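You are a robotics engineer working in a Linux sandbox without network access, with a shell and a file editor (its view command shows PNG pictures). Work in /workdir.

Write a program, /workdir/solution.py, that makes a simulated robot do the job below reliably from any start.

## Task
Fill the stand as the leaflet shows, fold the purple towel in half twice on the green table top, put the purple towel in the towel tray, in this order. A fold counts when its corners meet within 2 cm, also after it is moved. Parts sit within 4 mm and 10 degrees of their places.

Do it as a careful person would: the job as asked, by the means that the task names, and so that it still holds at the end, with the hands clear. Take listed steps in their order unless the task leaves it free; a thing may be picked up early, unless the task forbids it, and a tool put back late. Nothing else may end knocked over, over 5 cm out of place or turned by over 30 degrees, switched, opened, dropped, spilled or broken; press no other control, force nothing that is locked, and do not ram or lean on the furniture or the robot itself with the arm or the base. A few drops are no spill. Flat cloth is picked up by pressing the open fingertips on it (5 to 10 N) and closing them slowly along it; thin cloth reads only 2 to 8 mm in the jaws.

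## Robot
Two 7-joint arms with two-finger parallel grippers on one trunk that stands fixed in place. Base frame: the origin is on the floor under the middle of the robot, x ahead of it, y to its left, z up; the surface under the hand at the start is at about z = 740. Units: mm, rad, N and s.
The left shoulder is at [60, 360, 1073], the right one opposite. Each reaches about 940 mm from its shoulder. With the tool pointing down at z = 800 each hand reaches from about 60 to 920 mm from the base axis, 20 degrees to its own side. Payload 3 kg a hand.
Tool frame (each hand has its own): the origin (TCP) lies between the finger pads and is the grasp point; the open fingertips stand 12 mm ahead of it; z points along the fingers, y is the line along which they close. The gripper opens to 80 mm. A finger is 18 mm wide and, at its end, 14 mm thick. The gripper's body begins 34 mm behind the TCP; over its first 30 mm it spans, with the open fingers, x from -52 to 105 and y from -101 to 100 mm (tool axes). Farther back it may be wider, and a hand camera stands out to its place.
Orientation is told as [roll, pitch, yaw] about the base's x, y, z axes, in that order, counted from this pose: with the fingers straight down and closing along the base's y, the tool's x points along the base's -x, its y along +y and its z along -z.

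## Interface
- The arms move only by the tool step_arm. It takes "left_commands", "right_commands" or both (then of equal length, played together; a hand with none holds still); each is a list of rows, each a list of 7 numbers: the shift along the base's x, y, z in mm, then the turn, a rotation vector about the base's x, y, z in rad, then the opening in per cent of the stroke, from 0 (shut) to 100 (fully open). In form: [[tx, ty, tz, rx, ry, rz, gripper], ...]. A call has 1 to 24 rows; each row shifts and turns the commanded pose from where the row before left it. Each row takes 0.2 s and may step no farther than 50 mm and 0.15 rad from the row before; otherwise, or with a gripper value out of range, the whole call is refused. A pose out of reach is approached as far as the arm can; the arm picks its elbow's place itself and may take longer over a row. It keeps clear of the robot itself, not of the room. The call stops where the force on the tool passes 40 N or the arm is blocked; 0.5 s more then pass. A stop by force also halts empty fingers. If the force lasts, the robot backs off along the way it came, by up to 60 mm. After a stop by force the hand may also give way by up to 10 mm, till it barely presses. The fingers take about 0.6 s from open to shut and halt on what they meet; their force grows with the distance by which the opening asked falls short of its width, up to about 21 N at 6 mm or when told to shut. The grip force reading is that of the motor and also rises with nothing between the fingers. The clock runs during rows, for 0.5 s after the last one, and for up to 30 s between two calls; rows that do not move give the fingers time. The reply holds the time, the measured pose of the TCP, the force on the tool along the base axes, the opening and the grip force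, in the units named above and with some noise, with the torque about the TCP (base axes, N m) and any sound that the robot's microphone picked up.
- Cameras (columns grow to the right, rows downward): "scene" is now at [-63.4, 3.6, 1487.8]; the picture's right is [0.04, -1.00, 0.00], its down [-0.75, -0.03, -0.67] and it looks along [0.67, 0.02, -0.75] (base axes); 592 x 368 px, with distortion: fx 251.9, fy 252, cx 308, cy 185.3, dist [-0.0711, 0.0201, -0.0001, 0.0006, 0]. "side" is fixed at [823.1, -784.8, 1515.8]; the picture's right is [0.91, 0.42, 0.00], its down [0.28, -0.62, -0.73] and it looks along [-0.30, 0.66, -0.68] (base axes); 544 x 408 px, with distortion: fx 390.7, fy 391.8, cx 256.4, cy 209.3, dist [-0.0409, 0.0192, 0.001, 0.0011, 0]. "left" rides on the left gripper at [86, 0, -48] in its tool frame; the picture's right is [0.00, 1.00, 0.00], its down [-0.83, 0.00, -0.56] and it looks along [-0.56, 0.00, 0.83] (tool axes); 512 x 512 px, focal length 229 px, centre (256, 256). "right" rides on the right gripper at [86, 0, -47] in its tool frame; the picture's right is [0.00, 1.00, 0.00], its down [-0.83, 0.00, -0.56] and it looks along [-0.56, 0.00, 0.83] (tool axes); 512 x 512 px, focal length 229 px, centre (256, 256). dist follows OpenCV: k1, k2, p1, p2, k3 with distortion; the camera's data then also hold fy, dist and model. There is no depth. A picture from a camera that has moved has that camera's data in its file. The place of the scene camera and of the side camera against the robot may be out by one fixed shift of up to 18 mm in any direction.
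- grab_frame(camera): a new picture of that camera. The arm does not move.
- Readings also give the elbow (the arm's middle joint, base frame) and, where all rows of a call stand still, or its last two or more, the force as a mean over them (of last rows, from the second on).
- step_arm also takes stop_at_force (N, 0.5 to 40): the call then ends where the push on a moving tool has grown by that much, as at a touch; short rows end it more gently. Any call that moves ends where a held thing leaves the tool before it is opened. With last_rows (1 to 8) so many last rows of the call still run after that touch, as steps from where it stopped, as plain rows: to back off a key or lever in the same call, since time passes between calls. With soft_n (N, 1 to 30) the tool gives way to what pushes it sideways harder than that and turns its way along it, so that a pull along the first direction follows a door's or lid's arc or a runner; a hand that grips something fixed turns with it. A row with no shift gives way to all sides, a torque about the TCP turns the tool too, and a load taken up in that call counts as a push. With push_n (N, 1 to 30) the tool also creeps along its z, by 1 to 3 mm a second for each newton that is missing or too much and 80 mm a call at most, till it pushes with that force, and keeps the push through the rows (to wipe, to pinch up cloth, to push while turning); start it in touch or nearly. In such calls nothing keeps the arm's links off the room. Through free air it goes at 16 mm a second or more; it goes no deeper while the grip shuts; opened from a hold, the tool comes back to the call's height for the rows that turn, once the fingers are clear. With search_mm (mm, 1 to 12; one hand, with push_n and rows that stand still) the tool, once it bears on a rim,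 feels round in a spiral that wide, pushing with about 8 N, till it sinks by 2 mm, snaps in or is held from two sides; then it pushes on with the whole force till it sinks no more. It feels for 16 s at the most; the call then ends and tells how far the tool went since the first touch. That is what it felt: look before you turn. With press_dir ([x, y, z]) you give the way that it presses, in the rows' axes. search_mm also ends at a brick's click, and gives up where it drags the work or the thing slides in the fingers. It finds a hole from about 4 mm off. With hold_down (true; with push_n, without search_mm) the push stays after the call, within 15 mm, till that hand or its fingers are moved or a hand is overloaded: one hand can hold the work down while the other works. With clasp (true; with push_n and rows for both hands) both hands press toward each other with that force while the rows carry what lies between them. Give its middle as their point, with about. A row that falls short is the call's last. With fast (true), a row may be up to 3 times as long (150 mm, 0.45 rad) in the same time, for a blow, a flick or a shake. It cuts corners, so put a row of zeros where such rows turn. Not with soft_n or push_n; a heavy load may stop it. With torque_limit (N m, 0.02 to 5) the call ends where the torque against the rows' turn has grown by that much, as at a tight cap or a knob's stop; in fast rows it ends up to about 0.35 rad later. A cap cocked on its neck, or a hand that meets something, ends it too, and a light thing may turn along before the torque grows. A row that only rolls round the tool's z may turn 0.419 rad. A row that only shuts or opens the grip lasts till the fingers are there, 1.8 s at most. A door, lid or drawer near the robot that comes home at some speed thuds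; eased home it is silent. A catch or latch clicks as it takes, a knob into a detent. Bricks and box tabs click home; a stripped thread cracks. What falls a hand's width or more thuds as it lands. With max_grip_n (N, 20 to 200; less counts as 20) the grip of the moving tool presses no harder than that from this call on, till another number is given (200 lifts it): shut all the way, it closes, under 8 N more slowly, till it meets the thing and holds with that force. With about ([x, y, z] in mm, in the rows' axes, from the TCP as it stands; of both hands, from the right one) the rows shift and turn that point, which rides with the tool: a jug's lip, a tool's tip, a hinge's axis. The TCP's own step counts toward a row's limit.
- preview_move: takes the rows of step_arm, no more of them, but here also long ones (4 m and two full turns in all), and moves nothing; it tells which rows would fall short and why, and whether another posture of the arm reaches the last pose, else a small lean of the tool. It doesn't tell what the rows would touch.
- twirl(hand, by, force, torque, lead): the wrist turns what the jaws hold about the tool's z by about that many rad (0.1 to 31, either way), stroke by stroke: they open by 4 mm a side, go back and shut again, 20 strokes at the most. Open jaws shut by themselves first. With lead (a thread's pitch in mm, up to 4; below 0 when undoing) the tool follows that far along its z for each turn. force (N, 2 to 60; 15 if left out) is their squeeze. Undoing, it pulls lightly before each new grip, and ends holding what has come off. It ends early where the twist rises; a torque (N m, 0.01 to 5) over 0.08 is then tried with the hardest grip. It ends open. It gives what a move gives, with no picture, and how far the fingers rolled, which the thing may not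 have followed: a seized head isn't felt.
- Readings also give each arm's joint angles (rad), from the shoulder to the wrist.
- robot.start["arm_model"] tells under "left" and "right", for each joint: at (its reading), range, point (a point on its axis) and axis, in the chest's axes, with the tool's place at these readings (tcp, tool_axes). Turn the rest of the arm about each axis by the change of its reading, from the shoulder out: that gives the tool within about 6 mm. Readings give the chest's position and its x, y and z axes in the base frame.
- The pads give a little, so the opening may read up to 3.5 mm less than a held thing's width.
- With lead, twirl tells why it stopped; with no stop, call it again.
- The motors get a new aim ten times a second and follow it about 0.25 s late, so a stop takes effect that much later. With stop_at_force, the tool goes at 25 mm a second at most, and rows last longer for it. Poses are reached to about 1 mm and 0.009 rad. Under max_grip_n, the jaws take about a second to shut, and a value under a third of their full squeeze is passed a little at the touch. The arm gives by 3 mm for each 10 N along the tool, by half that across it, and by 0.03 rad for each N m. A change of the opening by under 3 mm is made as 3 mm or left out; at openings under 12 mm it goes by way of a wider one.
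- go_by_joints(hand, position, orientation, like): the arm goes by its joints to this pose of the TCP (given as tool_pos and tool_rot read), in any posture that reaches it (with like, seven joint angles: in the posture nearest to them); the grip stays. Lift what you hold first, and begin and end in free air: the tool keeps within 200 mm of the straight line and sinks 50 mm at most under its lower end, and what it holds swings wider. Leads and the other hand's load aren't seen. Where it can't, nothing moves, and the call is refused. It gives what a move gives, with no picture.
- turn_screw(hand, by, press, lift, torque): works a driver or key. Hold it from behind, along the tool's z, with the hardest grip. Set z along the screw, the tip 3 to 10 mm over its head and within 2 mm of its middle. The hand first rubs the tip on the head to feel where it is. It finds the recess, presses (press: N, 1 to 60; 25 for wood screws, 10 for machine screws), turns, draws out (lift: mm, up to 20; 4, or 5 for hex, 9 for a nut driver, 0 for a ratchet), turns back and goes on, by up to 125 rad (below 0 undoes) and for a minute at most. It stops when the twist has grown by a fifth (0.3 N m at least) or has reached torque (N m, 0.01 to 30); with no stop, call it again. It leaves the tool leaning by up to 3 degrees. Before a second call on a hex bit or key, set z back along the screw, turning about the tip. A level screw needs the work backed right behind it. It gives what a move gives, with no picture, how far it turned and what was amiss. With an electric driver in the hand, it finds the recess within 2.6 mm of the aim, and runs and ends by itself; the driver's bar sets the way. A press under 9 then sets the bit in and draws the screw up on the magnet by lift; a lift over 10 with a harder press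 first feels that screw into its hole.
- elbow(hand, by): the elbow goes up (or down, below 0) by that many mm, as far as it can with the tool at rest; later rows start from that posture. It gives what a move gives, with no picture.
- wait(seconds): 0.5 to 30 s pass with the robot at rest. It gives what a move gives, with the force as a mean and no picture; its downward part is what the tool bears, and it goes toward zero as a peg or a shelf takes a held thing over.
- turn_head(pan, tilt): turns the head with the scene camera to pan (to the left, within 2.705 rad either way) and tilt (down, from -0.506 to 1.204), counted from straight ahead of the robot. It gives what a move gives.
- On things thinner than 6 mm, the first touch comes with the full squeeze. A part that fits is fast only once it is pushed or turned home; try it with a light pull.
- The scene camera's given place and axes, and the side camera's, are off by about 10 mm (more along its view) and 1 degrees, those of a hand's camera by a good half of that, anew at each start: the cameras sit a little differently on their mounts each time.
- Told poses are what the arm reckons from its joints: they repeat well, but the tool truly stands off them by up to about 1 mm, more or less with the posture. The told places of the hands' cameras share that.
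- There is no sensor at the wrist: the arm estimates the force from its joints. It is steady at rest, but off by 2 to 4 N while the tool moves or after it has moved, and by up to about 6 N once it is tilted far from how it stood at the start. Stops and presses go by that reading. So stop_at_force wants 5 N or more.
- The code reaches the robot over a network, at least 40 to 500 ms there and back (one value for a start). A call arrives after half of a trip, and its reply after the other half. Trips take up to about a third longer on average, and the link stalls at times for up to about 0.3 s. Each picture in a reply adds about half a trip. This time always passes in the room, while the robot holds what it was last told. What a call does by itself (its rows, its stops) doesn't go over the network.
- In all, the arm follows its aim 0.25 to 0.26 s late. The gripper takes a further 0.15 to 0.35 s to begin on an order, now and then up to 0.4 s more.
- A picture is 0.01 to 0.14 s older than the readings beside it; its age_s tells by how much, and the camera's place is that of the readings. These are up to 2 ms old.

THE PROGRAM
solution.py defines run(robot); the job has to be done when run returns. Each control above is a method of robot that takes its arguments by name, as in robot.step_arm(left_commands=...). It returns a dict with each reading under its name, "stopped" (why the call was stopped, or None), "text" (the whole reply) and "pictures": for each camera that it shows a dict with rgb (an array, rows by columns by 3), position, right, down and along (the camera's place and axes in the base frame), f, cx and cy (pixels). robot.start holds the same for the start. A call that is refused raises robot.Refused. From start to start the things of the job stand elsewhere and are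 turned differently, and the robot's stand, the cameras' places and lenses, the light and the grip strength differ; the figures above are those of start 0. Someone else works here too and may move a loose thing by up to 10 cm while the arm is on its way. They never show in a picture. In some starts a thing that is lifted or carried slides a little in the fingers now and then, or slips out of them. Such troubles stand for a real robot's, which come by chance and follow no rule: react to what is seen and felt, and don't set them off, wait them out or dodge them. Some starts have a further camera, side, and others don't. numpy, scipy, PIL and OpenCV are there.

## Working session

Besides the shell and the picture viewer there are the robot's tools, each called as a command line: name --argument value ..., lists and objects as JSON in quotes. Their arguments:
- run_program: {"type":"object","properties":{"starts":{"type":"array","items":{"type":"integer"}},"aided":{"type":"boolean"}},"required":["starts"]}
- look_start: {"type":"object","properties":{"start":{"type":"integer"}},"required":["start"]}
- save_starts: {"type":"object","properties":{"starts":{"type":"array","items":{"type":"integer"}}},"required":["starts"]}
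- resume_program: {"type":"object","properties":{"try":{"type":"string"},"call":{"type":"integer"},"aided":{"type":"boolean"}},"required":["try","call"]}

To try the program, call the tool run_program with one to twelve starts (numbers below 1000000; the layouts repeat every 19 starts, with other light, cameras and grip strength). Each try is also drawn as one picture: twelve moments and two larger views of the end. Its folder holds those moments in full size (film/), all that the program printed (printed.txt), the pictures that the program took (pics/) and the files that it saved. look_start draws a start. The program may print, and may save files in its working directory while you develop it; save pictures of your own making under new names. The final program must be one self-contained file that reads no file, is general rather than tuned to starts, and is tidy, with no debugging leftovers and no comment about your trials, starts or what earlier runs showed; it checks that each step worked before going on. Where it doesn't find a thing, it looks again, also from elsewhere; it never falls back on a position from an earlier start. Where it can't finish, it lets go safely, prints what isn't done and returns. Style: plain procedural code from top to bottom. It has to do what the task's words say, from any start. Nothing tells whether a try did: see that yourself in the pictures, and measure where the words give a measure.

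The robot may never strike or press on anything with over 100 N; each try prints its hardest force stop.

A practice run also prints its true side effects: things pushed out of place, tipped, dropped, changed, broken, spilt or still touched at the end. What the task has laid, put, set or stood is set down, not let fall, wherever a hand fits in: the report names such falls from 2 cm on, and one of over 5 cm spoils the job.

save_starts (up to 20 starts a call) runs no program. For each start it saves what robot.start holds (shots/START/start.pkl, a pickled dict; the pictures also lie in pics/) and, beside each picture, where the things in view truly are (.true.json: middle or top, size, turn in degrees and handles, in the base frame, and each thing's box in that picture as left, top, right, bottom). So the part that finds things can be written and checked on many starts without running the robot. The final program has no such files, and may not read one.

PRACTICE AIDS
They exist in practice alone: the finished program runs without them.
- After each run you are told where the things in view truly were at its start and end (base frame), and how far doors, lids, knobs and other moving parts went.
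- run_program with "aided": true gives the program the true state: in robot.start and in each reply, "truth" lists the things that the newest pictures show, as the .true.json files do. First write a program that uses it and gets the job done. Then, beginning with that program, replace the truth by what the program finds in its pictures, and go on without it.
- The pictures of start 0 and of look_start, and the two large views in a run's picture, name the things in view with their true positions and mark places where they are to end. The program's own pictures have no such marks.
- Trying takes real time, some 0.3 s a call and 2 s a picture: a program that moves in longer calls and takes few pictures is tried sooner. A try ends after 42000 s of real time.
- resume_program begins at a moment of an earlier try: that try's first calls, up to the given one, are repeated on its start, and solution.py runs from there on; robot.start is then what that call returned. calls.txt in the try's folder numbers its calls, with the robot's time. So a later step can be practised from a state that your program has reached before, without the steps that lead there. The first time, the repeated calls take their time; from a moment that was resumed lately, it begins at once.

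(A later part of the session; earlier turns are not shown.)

```bash
cd /workdir && cat src/p0*.py src/p1*.py
```

```text
"""Fill the guest stand, fold the purple towel twice and lay it in the towel tray.

Lengths are in mm and angles in rad, in the robot's base frame. A tool pose is
[x, y, z, yaw, pitch, roll]; the place of a thing on the table is [x, y, yaw].
"""
from itertools import permutations, product
from types import SimpleNamespace

import cv2
import numpy as np
from scipy.ndimage import binary_dilation, binary_fill_holes, gaussian_filter1d, map_coordinates, minimum_filter1d
from scipy.optimize import least_squares
from scipy.spatial.transform import Rotation

TABLE = 740.0
HANDS = ("left", "right")
SIDE = {"left": 1, "right": -1}
OTHER = {"left": "right", "right": "left"}
TOOL_DOWN = np.diag([-1.0, 1.0, -1.0])
CAMERA_IN_TOOL = np.array([86.0, 0.0, -48.0])
STROKE = 80.0
TRAVEL = TABLE + 135


class Unfinished(Exception):
    """A step could not be done."""


# ---------------------------------------------------------------- geometry

def unit(vector):
    return vector / max(np.linalg.norm(vector), 1e-9)


def heading(angle):
    return np.array([np.cos(angle), np.sin(angle)])


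def bearing(vector):
    return float(np.arctan2(vector[1], vector[0]))


def near_angle(angle, reference, period=2 * np.pi):
    """The angle, shifted by whole periods to lie nearest to the reference."""
    return reference + (angle - reference + period / 2) % period - period / 2


def turned(points, yaw):
    """Points (2-D or 3-D) turned about the vertical."""
    points = np.array(points, float)
    cos, sin = np.cos(yaw), np.sin(yaw)
    points[..., :2] = points[..., :2] @ np.array([[cos, sin], [-sin, cos]])
    return points


def placed(points, place):
    """Points of a thing's own frame, in the base frame when it stands at the place."""
    points = turned(points, place[2])
    points[..., :2] += place[:2]
    return points


def at_height(points, z):
    points = np.asarray(points, float)
    return np.concatenate([points, np.full(points.shape[:-1] + (1,), z)], axis=-1)


def lattice(*axes):
    return np.stack(np.meshgrid(*axes, indexing="ij"), axis=-1).reshape(-1, len(axes)).astype(float)


def pose_at(xy, z, yaw, pitch=0.0, roll=0.0):
    return np.array([xy[0], xy[1], z, yaw, pitch, roll], float)


def raised(pose, by):
    return pose + np.array([0, 0, by, 0, 0, 0])


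def shifted(pose, by):
    return pose + np.r_[by, 0, 0, 0, 0]


def at_level(pose, z):
    return raised(pose, z - pose[2])


def tool_axes(pose):
    return Rotation.from_euler("xyz", pose[[5, 4, 3]]).as_matrix() @ TOOL_DOWN


# ---------------------------------------------------------------- the arms

def shoulder(hand):
    return np.array([60.0, 360.0 * SIDE[hand], 1073.0])


def middle_yaw(hand, xy):
    """The tool's yaw with the last joint in the middle of its range."""
    return bearing(xy[:2] - shoulder(hand)[:2]) - SIDE[hand] * np.pi / 4


def wrist_yaw(hand, xy, yaw):
    return near_angle(yaw, middle_yaw(hand, xy))


def reach_margin(hand, pose):
    """How far the wrist is from being stretched out or folded up; below 0 is out of reach."""
    along = tool_axes(pose)[:, 2]
    back = shoulder(hand) - (pose[:3] - 207 * along)
    distance = np.hypot(back @ along, np.linalg.norm(back - (back @ along) * along) - 88)
    return min(712 - distance, distance - 215)


def tool_pose(bot, hand):
    roll, pitch, yaw = bot.reply[hand + "_tool_rot"]
    last_joint = bot.reply[hand + "_joint angles"][6]
    position = np.array(bot.reply[hand + "_tool_pos"], float)
    expected = middle_yaw(hand, position) + SIDE[hand] * (last_joint + np.pi / 4)
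    return np.r_[position, near_angle(yaw, expected), pitch, roll]


def finger_gap(bot, hand):
    return bot.reply[hand + "_finger_gap"]


def rows_along(start, poses, openings):
    """The rows of step_arm that lead from the start through the poses."""
    rows = []
    for pose, opening in zip(poses, openings):
        turn = Rotation.from_matrix(tool_axes(pose) @ tool_axes(start).T).as_rotvec()
        rows.append([float(v) for v in (*(pose[:3] - start[:3]), *turn, 100 * opening / STROKE)])
        start = pose
    return rows


def send(bot, rows, **options):
    """Play each hand's rows; tells whether all of them ran."""
    count = len(next(iter(rows.values())))
    for hand in rows:
        bot.opening[hand] = rows[hand][-1][6] * STROKE / 100
    for first in range(0, count, 24):
        commands = {hand + "_commands": rows[hand][first:first + 24] for hand in rows}
        bot.reply = bot.robot.step_arm(**commands, **options)
        if bot.reply["stopped"]:
            return False
    return True


def move(bot, ways, step=45.0, opening=None, **options):
    """Lead each hand in `ways` through its pose or poses, starting and ending gently."""
    ways = {hand: np.vstack([tool_pose(bot, hand), way]) for hand, way in ways.items()}
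    legs = np.max([np.maximum(np.linalg.norm(np.diff(way[:, :3], axis=0), axis=1) / step,
                              np.linalg.norm(np.diff(way[:, 3:], axis=0), axis=1) / 0.125)
                   for way in ways.values()], axis=0)
    marks = np.r_[0, np.cumsum(legs + 1e-6)]
    if marks[-1] > 2.1:
        speeds = np.r_[0.35, 0.7, np.ones(int(np.ceil(marks[-1] - 2.1))), 0.7, 0.35]
    else:
        speeds = np.ones(int(np.ceil(marks[-1])))
    times = np.cumsum(speeds) / speeds.sum() * marks[-1]
    rows = {}
    for hand, way in ways.items():
        poses = np.array([np.interp(times, marks, column) for column in way.T]).T
        gap = bot.opening[hand] if opening is None else opening
        rows[hand] = rows_along(way[0], poses, [gap] * len(poses))
    return send(bot, rows, **options)


def set_fingers(bot, hands, openings, shift=(0.0, 0.0), **options):
    """Give the fingers these openings row by row, while the hands shift by so much in each."""
    rows = [[*map(float, shift), 0.0, 0.0, 0.0, 0.0, 100 * float(opening) / STROKE] for opening in openings]
    return send(bot, {hand: rows for hand in hands}, **options)


def arrived(bot, hand, pose, within=4.0):
    now = tool_pose(bot, hand)
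    return np.linalg.norm(now[:3] - pose[:3]) < within and np.abs(now[3:] - pose[3:]).max() < 0.05


def can_follow(bot, ways):
    """Asks the robot whether the hands can go through their poses from where they are."""
    commands = {}
    for hand, way in ways.items():
        way = np.vstack([tool_pose(bot, hand), way])
        poses = [a + (b - a) * share for a, b in zip(way, way[1:]) for share in (0.34, 0.67, 1.0)]
        commands[hand + "_commands"] = rows_along(way[0], poses, [bot.opening[hand]] * len(poses))
    try:
        return "fall short" not in bot.robot.preview_move(**commands)["text"]
    except bot.robot.Refused:
        return False


def rest_pose(hand):
    return pose_at((360, 540 * SIDE[hand]), 1090, 0.0)


def travel(bot, goals, level=TRAVEL, opening=None):
    """Take empty hands up, across and down to their goals; a hand in the other's way goes first."""
    for hand in goals if len(goals) == 2 else ():
        if SIDE[hand] * (tool_pose(bot, hand)[1] - goals[OTHER[hand]][1]) < 200:
            travel(bot, {hand: at_level(goals[hand], max(goals[hand][2], level))}, level, opening)
    ways = {}
    for hand, goal in goals.items():
        now = tool_pose(bot, hand)
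        ways[hand] = [at_level(now, max(now[2], level)), at_level(goal, max(goal[2], level)), goal]
    move(bot, ways, opening=opening)
    for hand, goal in goals.items():
        if not arrived(bot, hand, goal):
            move(bot, {hand: ways[hand][1:]})
    return all(arrived(bot, hand, goal) for hand, goal in goals.items())


def park(bot, hands):
    """Take empty hands out of the way."""
    goals = {hand: rest_pose(hand) for hand in hands if not arrived(bot, hand, rest_pose(hand))}
    if goals:
        travel(bot, goals)

cat: 'src/p0*.py': No such file or directory
```

```bash
cd /workdir && cat src/p2_see.py
```

```text
# ---------------------------------------------------------------- pictures

# A pixel's tone is log(red / green), log(blue / green) and log(green), counted from the table's.
GREEN, WHITE, WOOD, PINK, PURPLE, ORANGE, YELLOW, BLUE, GREY = (1 << bit for bit in range(9))
PALETTE = {GREEN: (0.0, 0.0), WHITE: (0.17, 0.07), WOOD: (0.38, -0.30), PINK: (0.45, 0.15),
           PURPLE: (0.45, 0.48), ORANGE: (0.74, -0.64), YELLOW: (0.29, -0.90), BLUE: (-0.32, 0.48)}
ANY = 511
# Mixes of red, green and blue that grow across an edge.
BRIGHTER, DARKER, LESS_RED, LESS_PALE = (0.6, 0.4, 0.0), (-0.7, -0.3, 0.0), (-1.0, 1.0, 0.0), (0.0, -0.5, -0.5)


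def read_picture(bot, hand, picture):
    rgb = cv2.GaussianBlur(np.asarray(picture["rgb"], np.float32), (0, 0), 0.7)
    logs = np.log(rgb + 6)
    tone = np.dstack([logs[..., 0] - logs[..., 1], logs[..., 2] - logs[..., 1], logs[..., 1]])
    sparse = tone[::4, ::4].reshape(-1, 3)
    green = sparse[(sparse[:, 0] < 0) & (sparse[:, 0] - sparse[:, 1] < 0.3) & (sparse[:, 1] < -0.05)
                   & (sparse[:, 0] + sparse[:, 1] < -0.24) & (sparse[:, 2] > 3.8)]
    if len(green) > 600:
        bot.table_tone[hand] = np.median(green, axis=0)
    tone -= bot.table_tone[hand]
    distances = [(tone[..., 0] - a) ** 2 + (tone[..., 1] - b) ** 2 for a, b in PALETTE.values()]
    colour = np.array(list(PALETTE), np.uint16)[np.argmin(distances, axis=0)]
    colour[(colour == WHITE) & (tone[..., 2] < -0.35)] = GREY
    pose, half_gap = tool_pose(bot, hand), finger_gap(bot, hand) / 2
    own_outline = np.array([(12, half_gap, 15), (-10, half_gap - 3, 12), (25, 0, -34)]) @ tool_axes(pose).T + pose[:3]
    view = SimpleNamespace(hand=hand, rgb=rgb, tone=tone, colour=colour, focal=float(picture["f"]),
                           centre=np.array([picture["cx"], picture["cy"]], float) - 0.5, own_outline=own_outline,
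                           told_origin=np.array(picture["position"], float),
                           told_axes=np.array([picture[k] for k in ("right", "down", "along")], float))
    return correct_view(view, bot.mount_error[hand])


def correct_view(view, error):
    """Apply the mount error of the camera: a shift in mm and a turn in mrad, in its own axes."""
    view.origin = view.told_origin + error[:3] @ view.told_axes
    view.axes = Rotation.from_rotvec(error[3:] / 1000).as_matrix() @ view.told_axes
    return view


def look(bot, hand):
    return read_picture(bot, hand, bot.robot.grab_frame(camera=hand)["pictures"][hand])


def project(view, points):
    local = (points - view.origin) @ view.axes.T
    return view.focal * local[..., :2] / np.maximum(local[..., 2:], 1e-3) + view.centre


def in_sight(view, pixels):
    """Which pixels lie in the picture, clear of the hand's own fingers and body."""
    fingertip, pad, body = project(view, view.own_outline)
    aside = np.abs(pixels[..., 0] - view.centre[0])
    last_row = np.where(aside < pad[0] - view.centre[0] - abs(body[0] - view.centre[0]),
                        min(body[1], 2 * view.centre[1] - 1), fingertip[1] - 4)
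    return (aside < view.centre[0] - 1) & (pixels[..., 1] >= 1) & (pixels[..., 1] <= last_row)


def colours_at(view, points):
    """The colour seen toward each point; 0 where the point is not in sight."""
    pixels = project(view, points)
    seen = in_sight(view, pixels)
    index = np.where(seen[..., None], pixels + 0.5, 0).astype(int)
    return view.colour[index[..., 1], index[..., 0]] * seen


def sample(view, layer, points):
    """A layer of the view toward the points; not a number where they are out of sight."""
    pixels = project(view, points)
    values = map_coordinates(layer, [pixels[..., 1], pixels[..., 0]], order=1, mode="nearest")
    return np.where(in_sight(view, pixels), values, np.nan)


def table_points(view, z=TABLE):
    """For each pixel, the x and y at which its ray comes down to this height."""
    rows, columns = np.indices(view.colour.shape)
    rays = at_height((np.dstack([columns, rows]) - view.centre) / view.focal, 1.0) @ view.axes
    return view.origin[:2] + rays[..., :2] * (z - view.origin[2]) / np.minimum(rays[..., 2:], -1e-3)


def viewpoint(target, yaw, pitch, distance, right=0.0, down=-0.2):
    """The tool pose whose camera has the target at this distance and place in the picture."""
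    pose = pose_at((0, 0), 0, yaw, pitch)
    ray = unit(np.array([-0.56 - 0.83 * down, right, 0.83 - 0.56 * down]))
    pose[:3] = target - tool_axes(pose) @ (CAMERA_IN_TOOL + distance * ray)
    return pose


# ---------------------------------------------------------------- shapes of the things

def circle(radius, z, count, centre=(0, 0)):
    """Points of a level circle and their outward normals."""
    normals = at_height(heading(np.arange(count) * 2 * np.pi / count).T, 0)
    return at_height(centre, TABLE + z) + radius * normals, normals


def rectangle(x0, x1, y0, y1, z, count, sides=range(4)):
    """Points on the sides of a level rectangle and their outward normals."""
    corners = np.array([(x1, y0), (x1, y1), (x0, y1), (x0, y0), (x1, y0)], float)
    shares = np.linspace(0.12, 0.88, count)[:, None]
    points = [corners[i] + shares * (corners[i + 1] - corners[i]) for i in sides]
    normals = [np.tile(heading(i * np.pi / 2), (count, 1)) for i in sides]
    return at_height(np.vstack(points), TABLE + z), at_height(np.vstack(normals), 0)


def facing_up(points):
    points = np.atleast_2d(np.array(points, float))
    return points, np.tile([0.0, 0.0, 1.0], (len(points), 1))


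def surface(patches, turns=0.0):
    """A thing's look: points, normals and the colours they may show, and the turns to try."""
    return SimpleNamespace(points=np.vstack([p for (p, _), _ in patches]),
                           normals=np.vstack([n for (_, n), _ in patches]),
                           colours=np.concatenate([[c] * len(p) for (p, _), c in patches]).astype(np.uint16),
                           turns=np.atleast_1d(turns))


def outline(inner=(), outer=()):
    """A thing's edges: points, normals and the mix that grows outward across each.

    An outer edge counts only where the wall under it is hidden.
    """
    pieces = [*inner, *outer]
    points = np.vstack([p for (p, _), _ in pieces])
    return SimpleNamespace(points=points, normals=np.vstack([n for (_, n), _ in pieces]),
                           mixes=np.vstack([[mix] * len(p) for (p, _), mix in pieces]),
                           inner=np.arange(len(points)) < sum(len(p) for (p, _), _ in inner))


def column(radius, height):
    """Points all over an upright cylinder."""
    return np.vstack([circle(radius, z, int(radius) + 4)[0] for z in np.arange(height, 0, -14)])


ALL_ROUND = np.arange(-np.pi, np.pi, np.pi / 24)
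HALF_ROUND = ALL_ROUND[12:36]
STAND_TOP = TABLE + 22
STAND_FLOOR = TABLE + 6
BEAKER_HOLE = (0.0, 63.5)
BOTTLE_HOLES = {ORANGE: (-43.0, -6.5), BLUE: (0.0, -6.5), YELLOW: (43.0, -6.5)}
SOAP_DISH = (0.0, -65.3)

STAND = SimpleNamespace(
    name="stand",
    look=surface([(facing_up(lattice([0, -56, -28, 28, 56], [22, 30], [STAND_TOP])), WOOD),
                  (facing_up(lattice([-56, -38, 38, 56], [50, 70, 90], [STAND_TOP])), WOOD),
                  (facing_up(lattice([-56, -20, 20, 56], [-55, -72, -90], [STAND_FLOOR])), WOOD | PINK),
                  (facing_up(circle(5, 17, 8, BOTTLE_HOLES[BLUE])[0]), BLUE | GREY | WHITE),
                  (facing_up(rectangle(-76, 76, -109, 109, 12, 7)[0]), ANY - WOOD)], ALL_ROUND),
    edges=outline(inner=[(circle(25.7, 22, 36, BEAKER_HOLE), BRIGHTER),
                         *((circle(14.4, 22, 20, hole), BRIGHTER) for hole in BOTTLE_HOLES.values()),
                         (rectangle(-34.4, 34.4, -88.8, -41.7, 14, 8), BRIGHTER)],
                  outer=[(rectangle(-64, 64, -34, 97.5, 22, 16, range(3)), LESS_RED)]),
    hull=np.vstack([lattice(np.linspace(-64, 64, 12), np.linspace(-34, 98, 12), [STAND_TOP]),
                    rectangle(-38, 38, -92, -38, 14, 9)[0], rectangle(-64, 64, -98, -34, 6, 12)[0]]))

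TRAY_FLOOR = TABLE + 4
TRAY = SimpleNamespace(
    name="tray",
    look=surface([(facing_up(lattice([0, -60, 60], [0, -100, 100], [TRAY_FLOOR])), WHITE | GREY | PURPLE),
                  (facing_up(rectangle(-100, 100, -140, 140, 15, 8)[0]), WHITE | GREY),
                  (facing_up(rectangle(-122, 122, -162, 162, 15, 8)[0]), GREEN | PURPLE)], HALF_ROUND),
    edges=outline(outer=[(rectangle(-110, 110, -150, 150, 25, 30), DARKER)]),
    hull=np.vstack([rectangle(-110, 110, -150, 150, 25, 20)[0], lattice([-108, 108], [-148, 148], [TABLE + 25])]))


def on_leaflet(across, up):
    """Points of the leaning leaflet, from the middle of its lower edge."""
    spots = lattice(across, up)
    return np.c_[0.47 * spots[:, 1], spots[:, 0], TABLE + 0.88 * spots[:, 1]]


LEAFLET = SimpleNamespace(
    name="leaflet",
    look=surface([(facing_up(on_leaflet(np.linspace(-200, 200, 20), [7])), WHITE),
                  (facing_up(on_leaflet([-202, 202], [20, 40, 70, 100, 140, 180, 230, 280])), WHITE),
                  (facing_up(lattice([-8], np.linspace(-200, 200, 20), [TABLE])), GREEN),
                  (facing_up(lattice([0, 5, 10], [-220, 220], [TABLE])), GREEN)], np.linspace(-0.5, 0.5, 11)),
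    hull=np.vstack([on_leaflet(np.linspace(-212, 212, 29), np.linspace(0, 302, 21)),
                    lattice(np.linspace(0, 195, 14), [-212, 212], [TABLE + 5])]))


def make_stance(look, edges, hull, grip_height, holds, tipping=None, tight_holds=()):
    """One way in which a part can rest.

    A hold is the hand's turn against the part, its offset and the width between the fingers. Tipping turns
    the part toward its first stance: the hand's lean before and after, and its height then.
    """
    return SimpleNamespace(look=look, edges=edges, hull=hull, height=hull[:, 2].max() - TABLE, grip_height=grip_height,
                           holds=holds, tipping=tipping, tight_holds=tight_holds)


def round_part(name, hint, upright, lying, edges, hull, width, grip_height, seat):
    """A part that stands on a round foot. When it lies, its top points along its x."""
    height, radius = hull[:, 2].max() - TABLE, width / 2
    laid_hull = np.c_[hull[:, 2] - TABLE - height / 2, hull[:, 1], TABLE + radius - hull[:, 0]]
    return SimpleNamespace(name=name, hint=hint, seat=seat, stances=[
        make_stance(upright, edges, hull, grip_height, [(0.0, 0.0, width)]),
        make_stance(lying, None, laid_hull, radius + 3.5,
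                    [(np.pi, height / 2 - grip_height, width), *((turn, 0.0, width) for turn in (0.0, np.pi))],
                    (-0.35, np.pi / 2 - 0.35, grip_height), [(turn, 0.0, height) for turn in (np.pi / 2, -np.pi / 2)])])


def bottle(name, colour):
    cap = np.vstack([[0, 0, TABLE + 76], circle(5.5, 76, 8)[0]])
    hint = surface([(facing_up(circle(10, z, 6)[0]), colour) for z in (6, 13, 52)])
    upright = surface([(facing_up(cap), WHITE), (facing_up(circle(12, 56, 12)[0]), colour),
                       (circle(13.3, 8, 12), colour), (circle(13.3, 34, 8), WHITE | GREY),
                       (facing_up(circle(17, 76, 8)[0]), ANY - WHITE)])
    lying = surface([(facing_up(lattice([-6, 4, -14, 28, 35], [0, -5, 5], [TABLE + 23])), WHITE | GREY),
                     (facing_up(lattice([-35, -28, -22, 14, 18], [0, -8, 8], [TABLE + 24])), colour),
                     (facing_up(rectangle(-43, 43, -18, 18, 13, 4)[0]), ANY - colour - WHITE)], ALL_ROUND)
    return round_part(name, hint, upright, lying, outline(outer=[(circle(9, 76, 28), LESS_PALE)]),
                      np.vstack([column(13.5, 60), circle(9, 76, 12)[0]]), 27.0, 50.0, BOTTLE_HOLES[colour])


def beaker():
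    hint = surface([(facing_up(circle(radius, 35, 10)[0]), WHITE | GREY) for radius in (14, 21)])
    upright = surface([(facing_up(circle(24.2, 75, 20)[0]), WHITE), (facing_up(circle(9, 75, 8)[0]), GREY | GREEN),
                       (facing_up(circle(15, 75, 8)[0]), GREY | WHITE), (circle(25, 40, 8), WHITE | GREY),
                       (facing_up(circle(33, 75, 16)[0]), GREEN | GREY | PURPLE | WOOD)])
    lying = surface([(facing_up(lattice([0, -17, 17, -34, 34], [0, -15, 15], [TABLE + 46])), WHITE),
                     (facing_up(rectangle(-42, 42, -30, 30, 35, 5)[0]), GREEN | PURPLE | WOOD)], HALF_ROUND)
    edges = outline(inner=[(circle(22.8, 75, 36), BRIGHTER)], outer=[(circle(26.2, 75, 36), DARKER)])
    return round_part("beaker", hint, upright, lying, edges, column(25.7, 75), 51.0, 56.0, BEAKER_HOLE)


def soap_stance(length, width, height, tipping=None):
    x, y = length / 2, width / 2
    look = surface([(facing_up(lattice([0, 5 - x, x - 5], [0, 5 - y, y - 5], [TABLE + height])), PINK),
                    (facing_up(rectangle(4 - x, x - 4, 4 - y, y - 4, height, 4)[0]), PINK),
                    (facing_up(rectangle(-x - 7, x + 7, -y - 7, y + 7, height - 11, 4)[0]), ANY - PINK)], HALF_ROUND)
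    holds = [(turn, offset, length) for offset in (0.0, -7.0) for turn in (np.pi / 2, -np.pi / 2)]
    return make_stance(look, outline(outer=[(rectangle(-x, x, -y, y, height - 4, 12), LESS_RED)]),
                       lattice(np.linspace(-x, x, 7), np.linspace(-y, y, 5), [TABLE + height]), max(23.0, height - 14),
                       holds + [(0.0, 0.0, width), (np.pi, 0.0, width)], tipping)


def soap():
    return SimpleNamespace(name="soap", hint=surface([(facing_up(circle(14, 20, 12)[0]), PINK)]), seat=SOAP_DISH,
                           stances=[soap_stance(64, 42, 22), soap_stance(64, 22, 42, (-0.25, 0.8, 23.0)),
                                    soap_stance(42, 22, 64, (-0.25, 0.9, 30.0))])


def leaflet_parts():
    """The parts, in the order of the leaflet's steps."""
    return [beaker(), bottle("shampoo", ORANGE), bottle("bath foam", BLUE), bottle("lotion", YELLOW), soap()]


# ---------------------------------------------------------------- finding things

def likeness(views, shape, spots, yaw, lift=0.0):
    """For each spot, the share of the shape's points in sight that show their colour there."""
    normals = turned(shape.normals, yaw)
    points = turned(shape.points, yaw)[None] + at_height(spots, lift)[:, None]
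    hits, seen = np.zeros(len(spots)), np.zeros(len(spots))
    for view in views:
        colours = colours_at(view, points)
        colours[np.einsum("spk,pk->sp", view.origin - points, normals) <= 0] = 0
        hits += np.count_nonzero(colours & shape.colours, axis=1)
        seen += np.count_nonzero(colours, axis=1)
    return hits / np.maximum(seen, 0.6 * len(shape.points))


def find(views, shape, spots, spacing, lift=0.0):
    """The place among the spots where the shape fits the views best, and its likeness."""
    if len(shape.turns) > 1:
        middles = at_height(spots, shape.points[0, 2] + lift)
        spots = spots[np.any([colours_at(view, middles) > GREEN for view in views], axis=0)]
    if not len(spots):
        return np.zeros(3), 0.0
    scores = np.array([likeness(views, shape, spots, yaw, lift) for yaw in shape.turns])
    turn, spot = np.unravel_index(scores.argmax(), scores.shape)
    steps = np.linspace(-1.5, 1.5, 9)
    turns = shape.turns[turn] + (steps * 0.09 if len(shape.turns) > 1 else np.zeros(1))
    spots = spots[spot] + lattice(steps * spacing, steps * spacing)
    scores = np.array([likeness(views, shape, spots, yaw, lift) for yaw in turns])
    turn, spot = np.nonzero(scores >= scores.max() - 0.02)
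    return np.r_[spots[spot].mean(axis=0), turns[turn].mean()], scores.max()


def spots_round(xy, reach, spacing):
    steps = np.arange(-reach, reach + 1, spacing)
    return np.asarray(xy[:2]) + lattice(steps, steps)


def trace_edges(view, edges, place, reach, lift=0.0):
    """Where the edges show in the view: which were found, their pixels and normals there."""
    points = placed(edges.points, place) + [0, 0, lift]
    normals = turned(edges.normals, place[2])
    pixels = project(view, points)
    along = project(view, points + np.cross(normals, [0, 0, 1])) - pixels
    across = along[:, ::-1] * [-1, 1] / np.linalg.norm(along, axis=1, keepdims=True)
    across *= np.sign(np.sum((project(view, points + normals) - pixels) * across, axis=1, keepdims=True))
    offsets = np.arange(-reach - 1, reach + 1.01, 0.5)
    probes = pixels[:, None] + across[:, None] * offsets[:, None]
    values = sum(map_coordinates(view.rgb[..., k], [probes[..., 1], probes[..., 0]], order=1, mode="nearest")
                 * edges.mixes[:, k:k + 1] for k in range(3))
    slope = values[:, 2:] - values[:, :-2]
    peak = np.argmax(slope[:, 1:-1], axis=1) + 1
    before, best, after = (slope[np.arange(len(peak)), peak + k] for k in (-1, 0, 1))
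    shift = offsets[peak + 1] + np.clip((before - after) / np.minimum(before - 2 * best + after, -1e-6), -2, 2) / 4
    wall_hidden = np.sum((view.origin - points) * normals, axis=1) < 0
    found = (best > 3) & in_sight(view, pixels) & (edges.inner | wall_hidden)
    return found, (pixels + across * shift[:, None])[found], across[found]


def edge_errors(view, edges, place, lift, traced):
    found, pixels, across = traced
    return np.sum((project(view, placed(edges.points[found], place) + [0, 0, lift]) - pixels) * across, axis=1)


def fit_edges(view, edges, place, lift=0.0, loose_height=False):
    """The place refined on the edges in the view, the height shift, and the share of edges that agree."""
    guess = np.r_[place, lift]
    stiffness = np.array([0.01, 0.01, 0.5, 0.02 if loose_height else 100.0])
    for reach in (9, 6, 3, 2):
        traced = trace_edges(view, edges, guess[:3], reach, guess[3])
        if traced[0].sum() < 12:
            return place, lift, 0.0
        start = np.r_[guess[:3], lift]
        guess = least_squares(lambda v: np.r_[edge_errors(view, edges, v[:3], v[3], traced), (v - start) * stiffness],
                              guess, loss="cauchy", f_scale=reach / 5, x_scale=[1, 1, 0.01, 1]).x
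    agree = np.abs(edge_errors(view, edges, guess[:3], guess[3], traced)) < 0.85
    return guess[:3], guess[3], agree.sum() / len(edges.points)


def calibrate(bot, views, thing):
    """Find how a hand's camera truly sits, from its views of a thing; tells whether that worked."""
    def errors(values):
        misses = [edge_errors(correct_view(view, values[4:]), thing.edges, values[:3], values[3], edges)
                  for view, edges in traced]
        return np.concatenate(misses + [values[4:] * (0.06, 0.06, 0.02, 0.03, 0.03, 0.03), values[3:4]])

    values = np.r_[thing.place, np.zeros(7)]
    for lifts, reach in (((0, -10, 10, -20, 20), 32), ((0,), 8)):
        traced = []
        for view in views:
            rough = [(*find([view], thing.look, spots_round(values, reach, 8), 6, lift), lift) for lift in lifts]
            place, _, lift = max(rough, key=lambda found: found[1])
            place, lift, agree = fit_edges(view, thing.edges, place, lift, loose_height=True)
            place[2] = near_angle(place[2], thing.place[2], np.pi)
            if agree > 0.3:
                traced.append((view, trace_edges(view, thing.edges, place, 2, lift)))
        if len(traced) < 4:
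            return False
        values = least_squares(errors, values, loss="soft_l1", f_scale=0.5).x
        values = least_squares(errors, values, loss="cauchy", f_scale=0.4).x
        views = [correct_view(view, values[4:]) for view in views]
    if np.median(np.abs(errors(values))) > 0.35:
        return False
    thing.place, bot.mount_error[views[0].hand] = values[:3], values[4:]
    return True
```

```bash
cd /workdir && cat src/p3_stand.py
```

```text
# ---------------------------------------------------------------- the table and what is on it

SURVEYS = (((380, 330), (560, 210)), ((340, 480), (480, 300), (640, 200)), ((420, 220), (600, 400)))


def survey(bot, spots):
    """Pictures of the whole table, from both hands."""
    views = []
    for x, y in spots:
        travel(bot, {hand: pose_at((x, y * SIDE[hand]), 1130, 0.0, 0.15) for hand in HANDS}, opening=STROKE)
        views += [look(bot, hand) for hand in HANDS]
    return views


def find_table(views):
    """The lowest and highest x and y of the green top."""
    xs, ys = np.arange(100, 1100, 8), np.arange(-1000, 1000, 8)
    spots = at_height(lattice(xs, ys), TABLE)
    green = np.any([colours_at(view, spots) == GREEN for view in views], axis=0).reshape(len(xs), len(ys))
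    green = cv2.morphologyEx(green.astype(np.uint8), cv2.MORPH_OPEN, np.ones((5, 5), np.uint8))
    top = spots[largest_patch(green).ravel(), :2]
    return np.percentile(top, [0.1, 99.9], axis=0) if len(top) else None


def largest_patch(mask):
    count, labels, stats, _ = cv2.connectedComponentsWithStats(mask.astype(np.uint8))
    return labels == 1 + np.argmax(stats[1:, cv2.CC_STAT_AREA]) if count > 1 else labels > 0


def inside(spots, place, half_x, half_y):
    """Which spots lie in a rectangle about the place."""
    return np.all(np.abs(turned(spots - place[:2], -place[2])) < (half_x, half_y), axis=-1)


def table_spots(scene, spacing, margin=0.0):
    (x0, y0), (x1, y1) = scene.table
    return lattice(np.arange(x0 + margin, x1 - margin, spacing), np.arange(y0 + margin, y1 - margin, spacing))


def open_spots(scene, spacing, margin=0.0):
    """Spots of the table off the stand, the tray and the leaflet."""
    spots = table_spots(scene, spacing, margin)
    behind_edge = placed([150, 0], scene.leaflet.place)
    return spots[~(inside(spots, scene.stand.place, 64 + margin, 98 + margin)
                   | inside(spots, scene.tray.place, 110 + margin, 150 + margin)
                   | inside(spots, np.r_[behind_edge, scene.leaflet.place[2]], 150 + margin, 210 + margin))]


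def find_furnishings(scene, views):
    """Note where the table, the stand, the tray and the leaflet are; tells whether all were seen."""
    scene.table = find_table(views)
    if scene.table is None:
        return False
    spots = table_spots(scene, 10)
    for thing, least, size in ((scene.tray, 0.75, (130, 170)), (scene.stand, 0.7, (70, 100)),
                               (scene.leaflet, 0.7, (0, 0))):
        thing.place, score = find(views, thing.look, spots, 10)
        if score < least:
            return False
        spots = spots[~inside(spots, thing.place, *size)]
    return True


def find_loose_parts(scene, views):
    """Note roughly where the parts are that aren't in the stand yet."""
    for view in views:
        points = table_points(view)
        view.colour[np.any((points < scene.table[0] + 12) | (points > scene.table[1] - 12), axis=-1)] = 0
        for thing in (scene.leaflet, scene.tray):
            hull = placed(thing.hull, thing.place)
            pixels = project(view, hull[(hull - view.origin) @ view.axes[2] > 50])
            if len(pixels):
                cv2.fillConvexPoly(view.colour, cv2.convexHull(pixels.astype(np.int32)), 0)
    spots = open_spots(scene, 6, 10)
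    for part in scene.parts:
        if not part.seated:
            place, score = find(views, part.hint, spots, 6)
            part.place, part.lift = place if score > 0.1 else None, 0.0
    spots = at_height(open_spots(scene, 12), TABLE + 20)
    colours = np.array([colours_at(view, spots) for view in views])
    scene.towel = spots[2 * np.sum(colours == PURPLE, axis=0) > np.count_nonzero(colours, axis=0)]


def obstacles(scene, *without):
    """Points on the things that a hand has to keep clear of."""
    hulls = [(thing, thing.hull) for thing in (scene.stand, scene.tray, scene.leaflet)]
    hulls += [(part, part.stance.hull + [0, 0, part.lift]) for part in scene.parts]
    return np.vstack([placed(hull, thing.place) for thing, hull in hulls
                      if thing.place is not None and not any(thing is other for other in without)])


def clearance(pose, gap, points):
    """The least distance of the hand from the points; below 0 where they meet."""
    local = (points - pose[:3]) @ tool_axes(pose)
    local[:, 1] = np.abs(local[:, 1])
    boxes = np.array([[(-9, gap / 2, -6), (9, gap / 2 + 16, 12)], [(-11, gap / 2, -34), (11, gap / 2 + 25, -6)],
                      [(-26, -103, -110), (26, 103, -34)], [(-54, -19, -100), (110, 19, -42)],
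                      [(-46, -98, -156), (46, 98, -100)], [(-70, -70, -280), (70, 70, -150)]])
    beyond = np.maximum(boxes[:, :1] - local, local - boxes[:, 1:])
    return (np.linalg.norm(np.maximum(beyond, 0), axis=2) + np.minimum(beyond.max(axis=2), 0)).min(initial=np.inf)


def can_take(hand, pose):
    """Whether the pose lies within the hand's reach and the turn of its wrist."""
    return reach_margin(hand, pose) > 0 and abs(pose[3] - middle_yaw(hand, pose)) < 2.6


def calibration_poses(scene, hand, thing, distance):
    """Free poses from which the hand's camera sees the thing in many ways."""
    target, points = at_height(thing.place[:2], STAND_TOP), obstacles(scene)
    poses = []
    for turn, pitch, nearer in ((1.7, 0.4, 0.92), (0.8, 0.0, 1.0), (0.0, 0.55, 0.83), (-0.8, 0.0, 1.0),
                                (-1.6, 0.55, 0.72), (-2.3, 0.1, 1.0)):
        yaw = middle_yaw(hand, target) + SIDE[hand] * turn
        tries = [viewpoint(target, yaw, pitch * share, distance * (1 + (nearer - 1) * share))
                 for share in (1.0, 0.6, 0.3)]
        poses += [pose for pose in tries if can_take(hand, pose) and clearance(pose, STROKE, points) > 35
                  and pose[2] > TRAVEL - 10][:1]
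    return poses


def calibrate_cameras(bot, scene):
    """Calibrate the left camera on the stand and the right one on the tray."""
    targets = {"left": (scene.stand, 240), "right": (scene.tray, 340)}
    poses = {hand: calibration_poses(scene, hand, *target) for hand, target in targets.items()}
    views = {hand: [] for hand in targets}
    while any(poses.values()):
        goals = {hand: poses[hand].pop() for hand in poses if poses[hand]}
        travel(bot, goals, level=TABLE + 190)
        for hand in goals:
            views[hand].append(look(bot, hand))
    return all([calibrate(bot, views[hand], thing) for hand, (thing, _) in targets.items()])


def look_round(bot, scene):
    """Find everything on the table and calibrate the cameras."""
    for spots in SURVEYS:
        views = survey(bot, spots)
        if find_furnishings(scene, views):
            if calibrate_cameras(bot, scene):
                views = [correct_view(view, bot.mount_error[view.hand]) for view in views]
                scene.table = find_table(views)
                scene.leaflet.place = find(views, LEAFLET.look, spots_round(scene.leaflet.place, 30, 5), 5)[0]
                find_loose_parts(scene, views)
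                return
    raise Unfinished("the stand, the tray and the leaflet were not all found")


# ---------------------------------------------------------------- filling the stand

SEAT_DEPTH = STAND_FLOOR - TABLE
CARRY_LIFT = 96.0
LEANS = (0.0, 0.14, -0.14, 0.28, -0.28, 0.52, -0.52)


def seat_of(scene, part):
    return np.r_[placed(part.seat, scene.stand.place), scene.stand.place[2]]


def note_place(scene, thing, place):
    """Note a thing's new place; the parts in the stand go with it."""
    thing.place = place
    for part in scene.parts:
        if part.seated:
            part.place = seat_of(scene, part)


def follow_furnishings(scene, views):
    """Note where the views show that the tray or the stand has been moved."""
    views = [SimpleNamespace(**{**vars(view), "colour": view.colour * (view.colour != PURPLE)}) for view in views]
    for thing in (scene.tray, scene.stand):
        still_there = likeness(views, thing.look, thing.place[None, :2], thing.place[2])[0]
        if still_there < 0.7:
            place, score = find(views, thing.look, spots_round(thing.place, 120, 10), 10)
            if score > max(0.75, still_there + 0.2):
                note_place(scene, thing, place)


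def is_round(part):
    return len(part.stance.look.turns) == 1


def rate_holds(place, turns, grip, gap, points):
    """The poses of the hand with this grip on a part at the place, turned in these ways, the best first.

    A grip is the hand's turn against the part, its lean, its offset and its height over the table.
    """
    grip_turn, lean, offset, height = grip
    points = points[np.linalg.norm(points[:, :2] - place[:2], axis=1) < 330]
    holds = []
    for turn in turns:
        yaw = wrist_yaw("left", place, place[2] + turn + grip_turn)
        pose = pose_at(place[:2] + offset * heading(yaw), TABLE + height, yaw, lean)
        if can_take("left", pose) and can_take("left", raised(pose, CARRY_LIFT)):
            room = clearance(pose, gap, points)
            worth = min(room, 8) + 0.2 * min(room, 20) - 0.5 * abs(yaw - middle_yaw("left", pose))
            if room > 2:
                holds.append(SimpleNamespace(worth=worth, pose=pose, place=place + [0, 0, turn]))
    return sorted(holds, key=lambda hold: -hold.worth)


def free_spot(scene, part):
    """An open place in easy reach of the left hand, turned so that the part is easy to take there."""
    spots = open_spots(scene, 20, 60)
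    spots = spots[np.abs(np.linalg.norm(spots - shoulder("left")[:2], axis=1) - 480) < 140]
    points = np.vstack([obstacles(scene, part)[::3], scene.towel])[:, :2]
    room = np.linalg.norm(spots[:, None] - points, axis=2).min(axis=1)
    spot = spots[np.argmax(np.minimum(room, 120) - 0.05 * np.linalg.norm(spots - part.place[:2], axis=1))]
    return np.r_[spot, middle_yaw("left", spot) - part.stance.holds[0][0]]


def plan_moves(scene, part, aim, holds):
    """Ways to "seat" the part, or to "tip" or "shift" it onto a free spot, the best first."""
    stance, any_turn = part.stance, ALL_ROUND[::2]
    at_pick = np.vstack([obstacles(scene, part), scene.towel[:0] if aim == "shift" else scene.towel])
    at_goal = obstacles(scene, part, scene.stand) if aim == "seat" else np.vstack([at_pick, scene.towel])
    goal = seat_of(scene, part) if aim == "seat" else free_spot(scene, part)
    goal_turns = (any_turn if is_round(part) or aim == "tip" else
                  (0.0, np.pi) if aim == "seat" else np.linspace(-1.3, 1.3, 9))
    plans = []
    for (turn, offset, width), lean in product(holds, stance.tipping[:1] if aim == "tip" else LEANS):
        height = stance.grip_height + 3 * abs(np.sin(lean))
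        grip = (turn, lean, offset, height)
        goal_grip = ((turn, stance.tipping[1], 0.0, stance.tipping[2]) if aim == "tip" else
                     (turn, lean, offset, height + SEAT_DEPTH * (aim == "seat")))
        picks = rate_holds(part.place, any_turn if is_round(part) else (0.0,), (turn, lean, offset, height + part.lift),
                           min(width + 24, STROKE), at_pick)
        puts = rate_holds(goal, goal_turns, goal_grip, min(width + 8, STROKE), at_goal) if picks else []
        plans += [SimpleNamespace(part=part, aim=aim, pick=picks[0].pose, put=put.pose, place=put.place, grip=grip,
                                  width=width, worth=picks[0].worth + put.worth - 12 * abs(lean) - 0.1 * abs(offset))
                  for put in (puts[::2] if aim == "tip" else puts[:1])]
    return sorted(plans, key=lambda plan: -plan.worth)


def neighbours(scene, part, within):
    """The other loose parts that are near this one."""
    return [other for other in scene.parts if other is not part and not other.seated and other.place is not None
            and np.linalg.norm(other.place[:2] - part.place[:2]) < within]


def choose_move(bot, scene, part):
    """The best move that the arm can follow: toward the part's seat, or else one that makes room for that."""
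    stance = part.stance
    tipping_holds = stance.holds[:2 if part.name == "soap" else 1]
    options = [(part, "tip", tipping_holds) if stance.tipping else (part, "seat", stance.holds),
               (part, "shift", stance.holds),
               *((other, "shift", other.stance.holds) for other in neighbours(scene, part, 95)),
               (part, "shift", stance.tight_holds)]
    for option in options:
        for plan in plan_moves(scene, *option)[:12]:
            over_pick, over_put = raised(plan.pick, CARRY_LIFT), raised(plan.put, CARRY_LIFT)
            if can_follow(bot, {"left": [over_pick, plan.pick, over_pick, over_put, plan.put]}):
                return plan
    raise Unfinished(f"the {part.name} is out of reach")


def camera_over(target, pose, height):
    """The pose shifted so that the camera is this high straight above the target."""
    return np.r_[target + [0, 0, height] - tool_axes(pose) @ CAMERA_IN_TOOL, pose[3:]]


def look_down(bot, scene, target, yaws):
    """A picture from straight above the target, with the first of the yaws that fits; None if none does."""
    points = obstacles(scene)
    poses = [camera_over(target, pose_at(target, 0, wrist_yaw("left", target, yaw), pitch), 135)
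             for pitch in (0.0, 0.3) for yaw in yaws]
    poses = [at_level(pose, max(pose[2], TRAVEL - 25)) for pose in poses]
    poses = [pose for pose in poses if can_take("left", pose) and clearance(pose, STROKE, points) > 15]
    return look(bot, "left") if poses and travel(bot, {"left": poses[0]}, opening=STROKE) else None


def measure_part(view, part, reach=45):
    """Note how and exactly where the part is, near where it was last seen; tells whether it is there."""
    fits = []
    for stance in part.stances[:1] if part.seated else part.stances:
        place, score = find([view], stance.look, spots_round(part.place, reach, 3), 3, part.lift)
        agree = 0.4 * (score > 0.86)
        if stance.edges:
            place, _, agree = fit_edges(view, stance.edges, place, part.lift)
        if score > 0.68 and agree > 0.35:
            fits.append((score + agree, stance, place))
    if fits:
        _, part.stance, part.place = max(fits, key=lambda fit: fit[0])
    return bool(fits)


def inspect_part(bot, scene, part, reach=45):
    """Look at the part from straight above and measure it and its neighbours; tells whether it is there."""
    for _ in range(2):
        target = at_height(part.place[:2], TABLE + part.stances[0].height + part.lift)
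        view = look_down(bot, scene, target, tool_pose(bot, "left")[3] + np.array([0, 0.6, -0.6, 1.2, -1.2, 2, -2, 3]))
        if not (view and measure_part(view, part, reach)):
            return False
        if np.linalg.norm(part.place[:2] - target[:2]) < 15:
            break
    for other in () if part.seated else neighbours(scene, part, 110):
        measure_part(view, other, 18)
    return True


def find_mouth(bot, scene, beaker):
    """Look at both ends of the lying beaker and note the darker one as its top."""
    shades = []
    for yaw in beaker.place[2] + np.array([0, np.pi]):
        end = at_height(beaker.place[:2] + 37 * heading(yaw), TABLE + beaker.lift + 25)
        view = look_down(bot, scene, end + np.r_[105 * heading(yaw), 0], yaw + np.pi + np.array([1, -1, 0, 1.4, -1.4]))
        disc = end + turned(lattice([0], [-9, 0, 9], [-3, 4, 11]), yaw)
        shades.append(np.median(sample(view, view.tone[..., 2], disc)) if view else np.nan)
    ahead, behind = np.nan_to_num(shades, nan=-0.45)
    beaker.place[2] += np.pi * (behind < ahead)


def found_on_stand(bot, scene, part):
    """Look for the part on top of the stand and in its hollows."""
    for lift in (STAND_TOP - TABLE, SEAT_DEPTH + 3):
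        part.place, part.lift = scene.stand.place, lift
        if inspect_part(bot, scene, part, 96) and inside(part.place[:2], scene.stand.place, 64, 98):
            return True
    part.place, part.lift = None, 0.0
    return False


def locate_part(bot, scene, part):
    """Find the part anew and measure it."""
    for spots in ((), *SURVEYS):
        if spots:
            views = survey(bot, spots)
            follow_furnishings(scene, views)
            find_loose_parts(scene, views)
            park(bot, ["right"])
        if part.place is not None and inspect_part(bot, scene, part) or spots and found_on_stand(bot, scene, part):
            if part.name == "beaker" and part.stance.tipping:
                find_mouth(bot, scene, part)
            return
    raise Unfinished(f"the {part.name} was not found")


def settle(bot, hand, pose):
    """Bring the hand to the pose as exactly as it goes."""
    for _ in range(2):
        if not arrived(bot, hand, pose, 0.7):
            move(bot, {hand: pose})


def has_part(bot, plan):
    """Whether the fingers are shut on the part; after a stop they are given time to close."""
    if bot.opening["left"]:
        return False
    if bot.reply["stopped"]:
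        set_fingers(bot, ["left"], [0])
    return abs(finger_gap(bot, "left") - plan.width + 1.5) < 5


def let_go(bot, plan):
    set_fingers(bot, ["left"], [min(plan.width + 8, STROKE)] * 2)
    pose = tool_pose(bot, "left")
    move(bot, {"left": at_level(pose, max(pose[2], TRAVEL))}, step=30)


def pick_part(bot, plan):
    """Take the part, if it still is where it was measured, and lift it."""
    part = plan.part
    above = at_level(plan.pick, TABLE + part.lift + part.stance.height + 25)
    if not travel(bot, {"left": above}, opening=min(plan.width + 24, STROKE)):
        return False
    scores = likeness([look(bot, "left")], part.stance.look, spots_round(part.place, 21, 3), part.place[2], part.lift)
    if scores[len(scores) // 2] < max(0.4, 0.7 * scores.max()):
        return False
    if move(bot, {"left": plan.pick}, stop_at_force=9):
        settle(bot, "left", plan.pick)
    if tool_pose(bot, "left")[2] < plan.pick[2] + (14 if part.lift else 3):
        set_fingers(bot, ["left"], [min(plan.width + 4, STROKE), 0], max_grip_n=20)
    if has_part(bot, plan):
        move(bot, {"left": raised(plan.pick, CARRY_LIFT)}, step=30)
        part.lift = 0.0
    if has_part(bot, plan):
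        return True
    let_go(bot, plan)
    return False


def measure_stand(bot, scene, pose):
    """Look at the stand with the hand turned and raised as in the pose; tells whether it is there."""
    over = at_level(camera_over(at_height(scene.stand.place[:2], STAND_TOP), pose, 0), pose[2])
    over[:2] -= 45 * heading(pose[3])
    points = obstacles(scene)
    for share in (1.0, 0.7, 0.4, 0.0):
        goal = pose + share * (over - pose)
        if can_take("left", goal) and clearance(goal, STROKE, points) > 10:
            break
    move(bot, {"left": goal}, step=30)
    view = look(bot, "left")
    for reach in (0, 130):
        place = find([view], STAND.look, spots_round(scene.stand.place, reach, 8), 8)[0] if reach else scene.stand.place
        place, _, agree = fit_edges(view, STAND.edges, place)
        if agree > 0.25:
            note_place(scene, scene.stand, place)
            return True
    return False


def insert_part(bot, scene, plan):
    """Carry the held part to its seat and set it in; tells whether it went down into it."""
    planned_for = scene.stand.place
    if not (measure_stand(bot, scene, raised(plan.put, CARRY_LIFT - SEAT_DEPTH)) and has_part(bot, plan)):
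        return False
    home = plan.put + [0, 0, 0, near_angle(scene.stand.place[2] - planned_for[2], 0.0), 0, 0]
    home[:2] = placed(turned(plan.put[:2] - planned_for[:2], -planned_for[2]), scene.stand.place)
    over_rim = raised(home, STAND_TOP - STAND_FLOOR + 17)
    move(bot, {"left": [raised(home, CARRY_LIFT - SEAT_DEPTH), over_rim]}, step=25)
    if not has_part(bot, plan):
        return False
    settle(bot, "left", over_rim)
    move(bot, {"left": raised(home, -1)}, step=4, stop_at_force=6)
    if has_part(bot, plan) and tool_pose(bot, "left")[2] > home[2] + 4:
        send(bot, {"left": [[0.0] * 7] * 4}, push_n=7, search_mm=5)
    return tool_pose(bot, "left")[2] < home[2] + 11


def set_down(bot, plan, pose):
    """Carry the held part to the pose on the table and leave it there."""
    now = tool_pose(bot, "left")
    level = max(now[2], pose[2] + CARRY_LIFT)
    if move(bot, {"left": [at_level(now, level), at_level(pose, level), raised(pose, 25)]}, step=25):
        move(bot, {"left": raised(pose, -5)}, step=5, stop_at_force=6)
    let_go(bot, plan)


def sits_in_stand(bot, scene, part):
    """Look whether the part sits in its place; before a second look the stand is measured anew."""
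    for again in (False, True):
        if again:
            measure_stand(bot, scene, at_level(tool_pose(bot, "left"), TABLE + 150))
        part.place, part.stance, part.seated, part.lift = seat_of(scene, part), part.stances[0], True, SEAT_DEPTH
        if inspect_part(bot, scene, part) and np.linalg.norm(part.place[:2] - seat_of(scene, part)[:2]) < 4:
            return True
    part.place, part.seated, part.lift = None, False, 0.0
    return False


def seat_part(bot, scene, part):
    """Put one part in its place in the stand and see that it sits there."""
    for _ in range(12):
        locate_part(bot, scene, part)
        plan = choose_move(bot, scene, part)
        if not pick_part(bot, plan):
            continue
        if plan.aim != "seat":
            set_down(bot, plan, plan.put)
            plan.part.place = plan.place
        elif insert_part(bot, scene, plan):
            let_go(bot, plan)
            if sits_in_stand(bot, scene, part):
                return
        elif has_part(bot, plan):
            aside = rate_holds(free_spot(scene, part), ALL_ROUND, plan.grip, plan.width + 8, obstacles(scene, part))
            set_down(bot, plan, aside[0].pose if aside else plan.pick)
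            part.place = aside[0].place if aside else part.place
        else:
            let_go(bot, plan)
            part.place = None
    raise Unfinished(f"the {part.name} is not in the stand")


def fill_stand(bot, scene):
    """Seat the parts in their order; those seated before are looked at once more."""
    park(bot, ["right"])
    for part in scene.parts:
        if not (part.seated and sits_in_stand(bot, scene, part)):
            seat_part(bot, scene, part)
```

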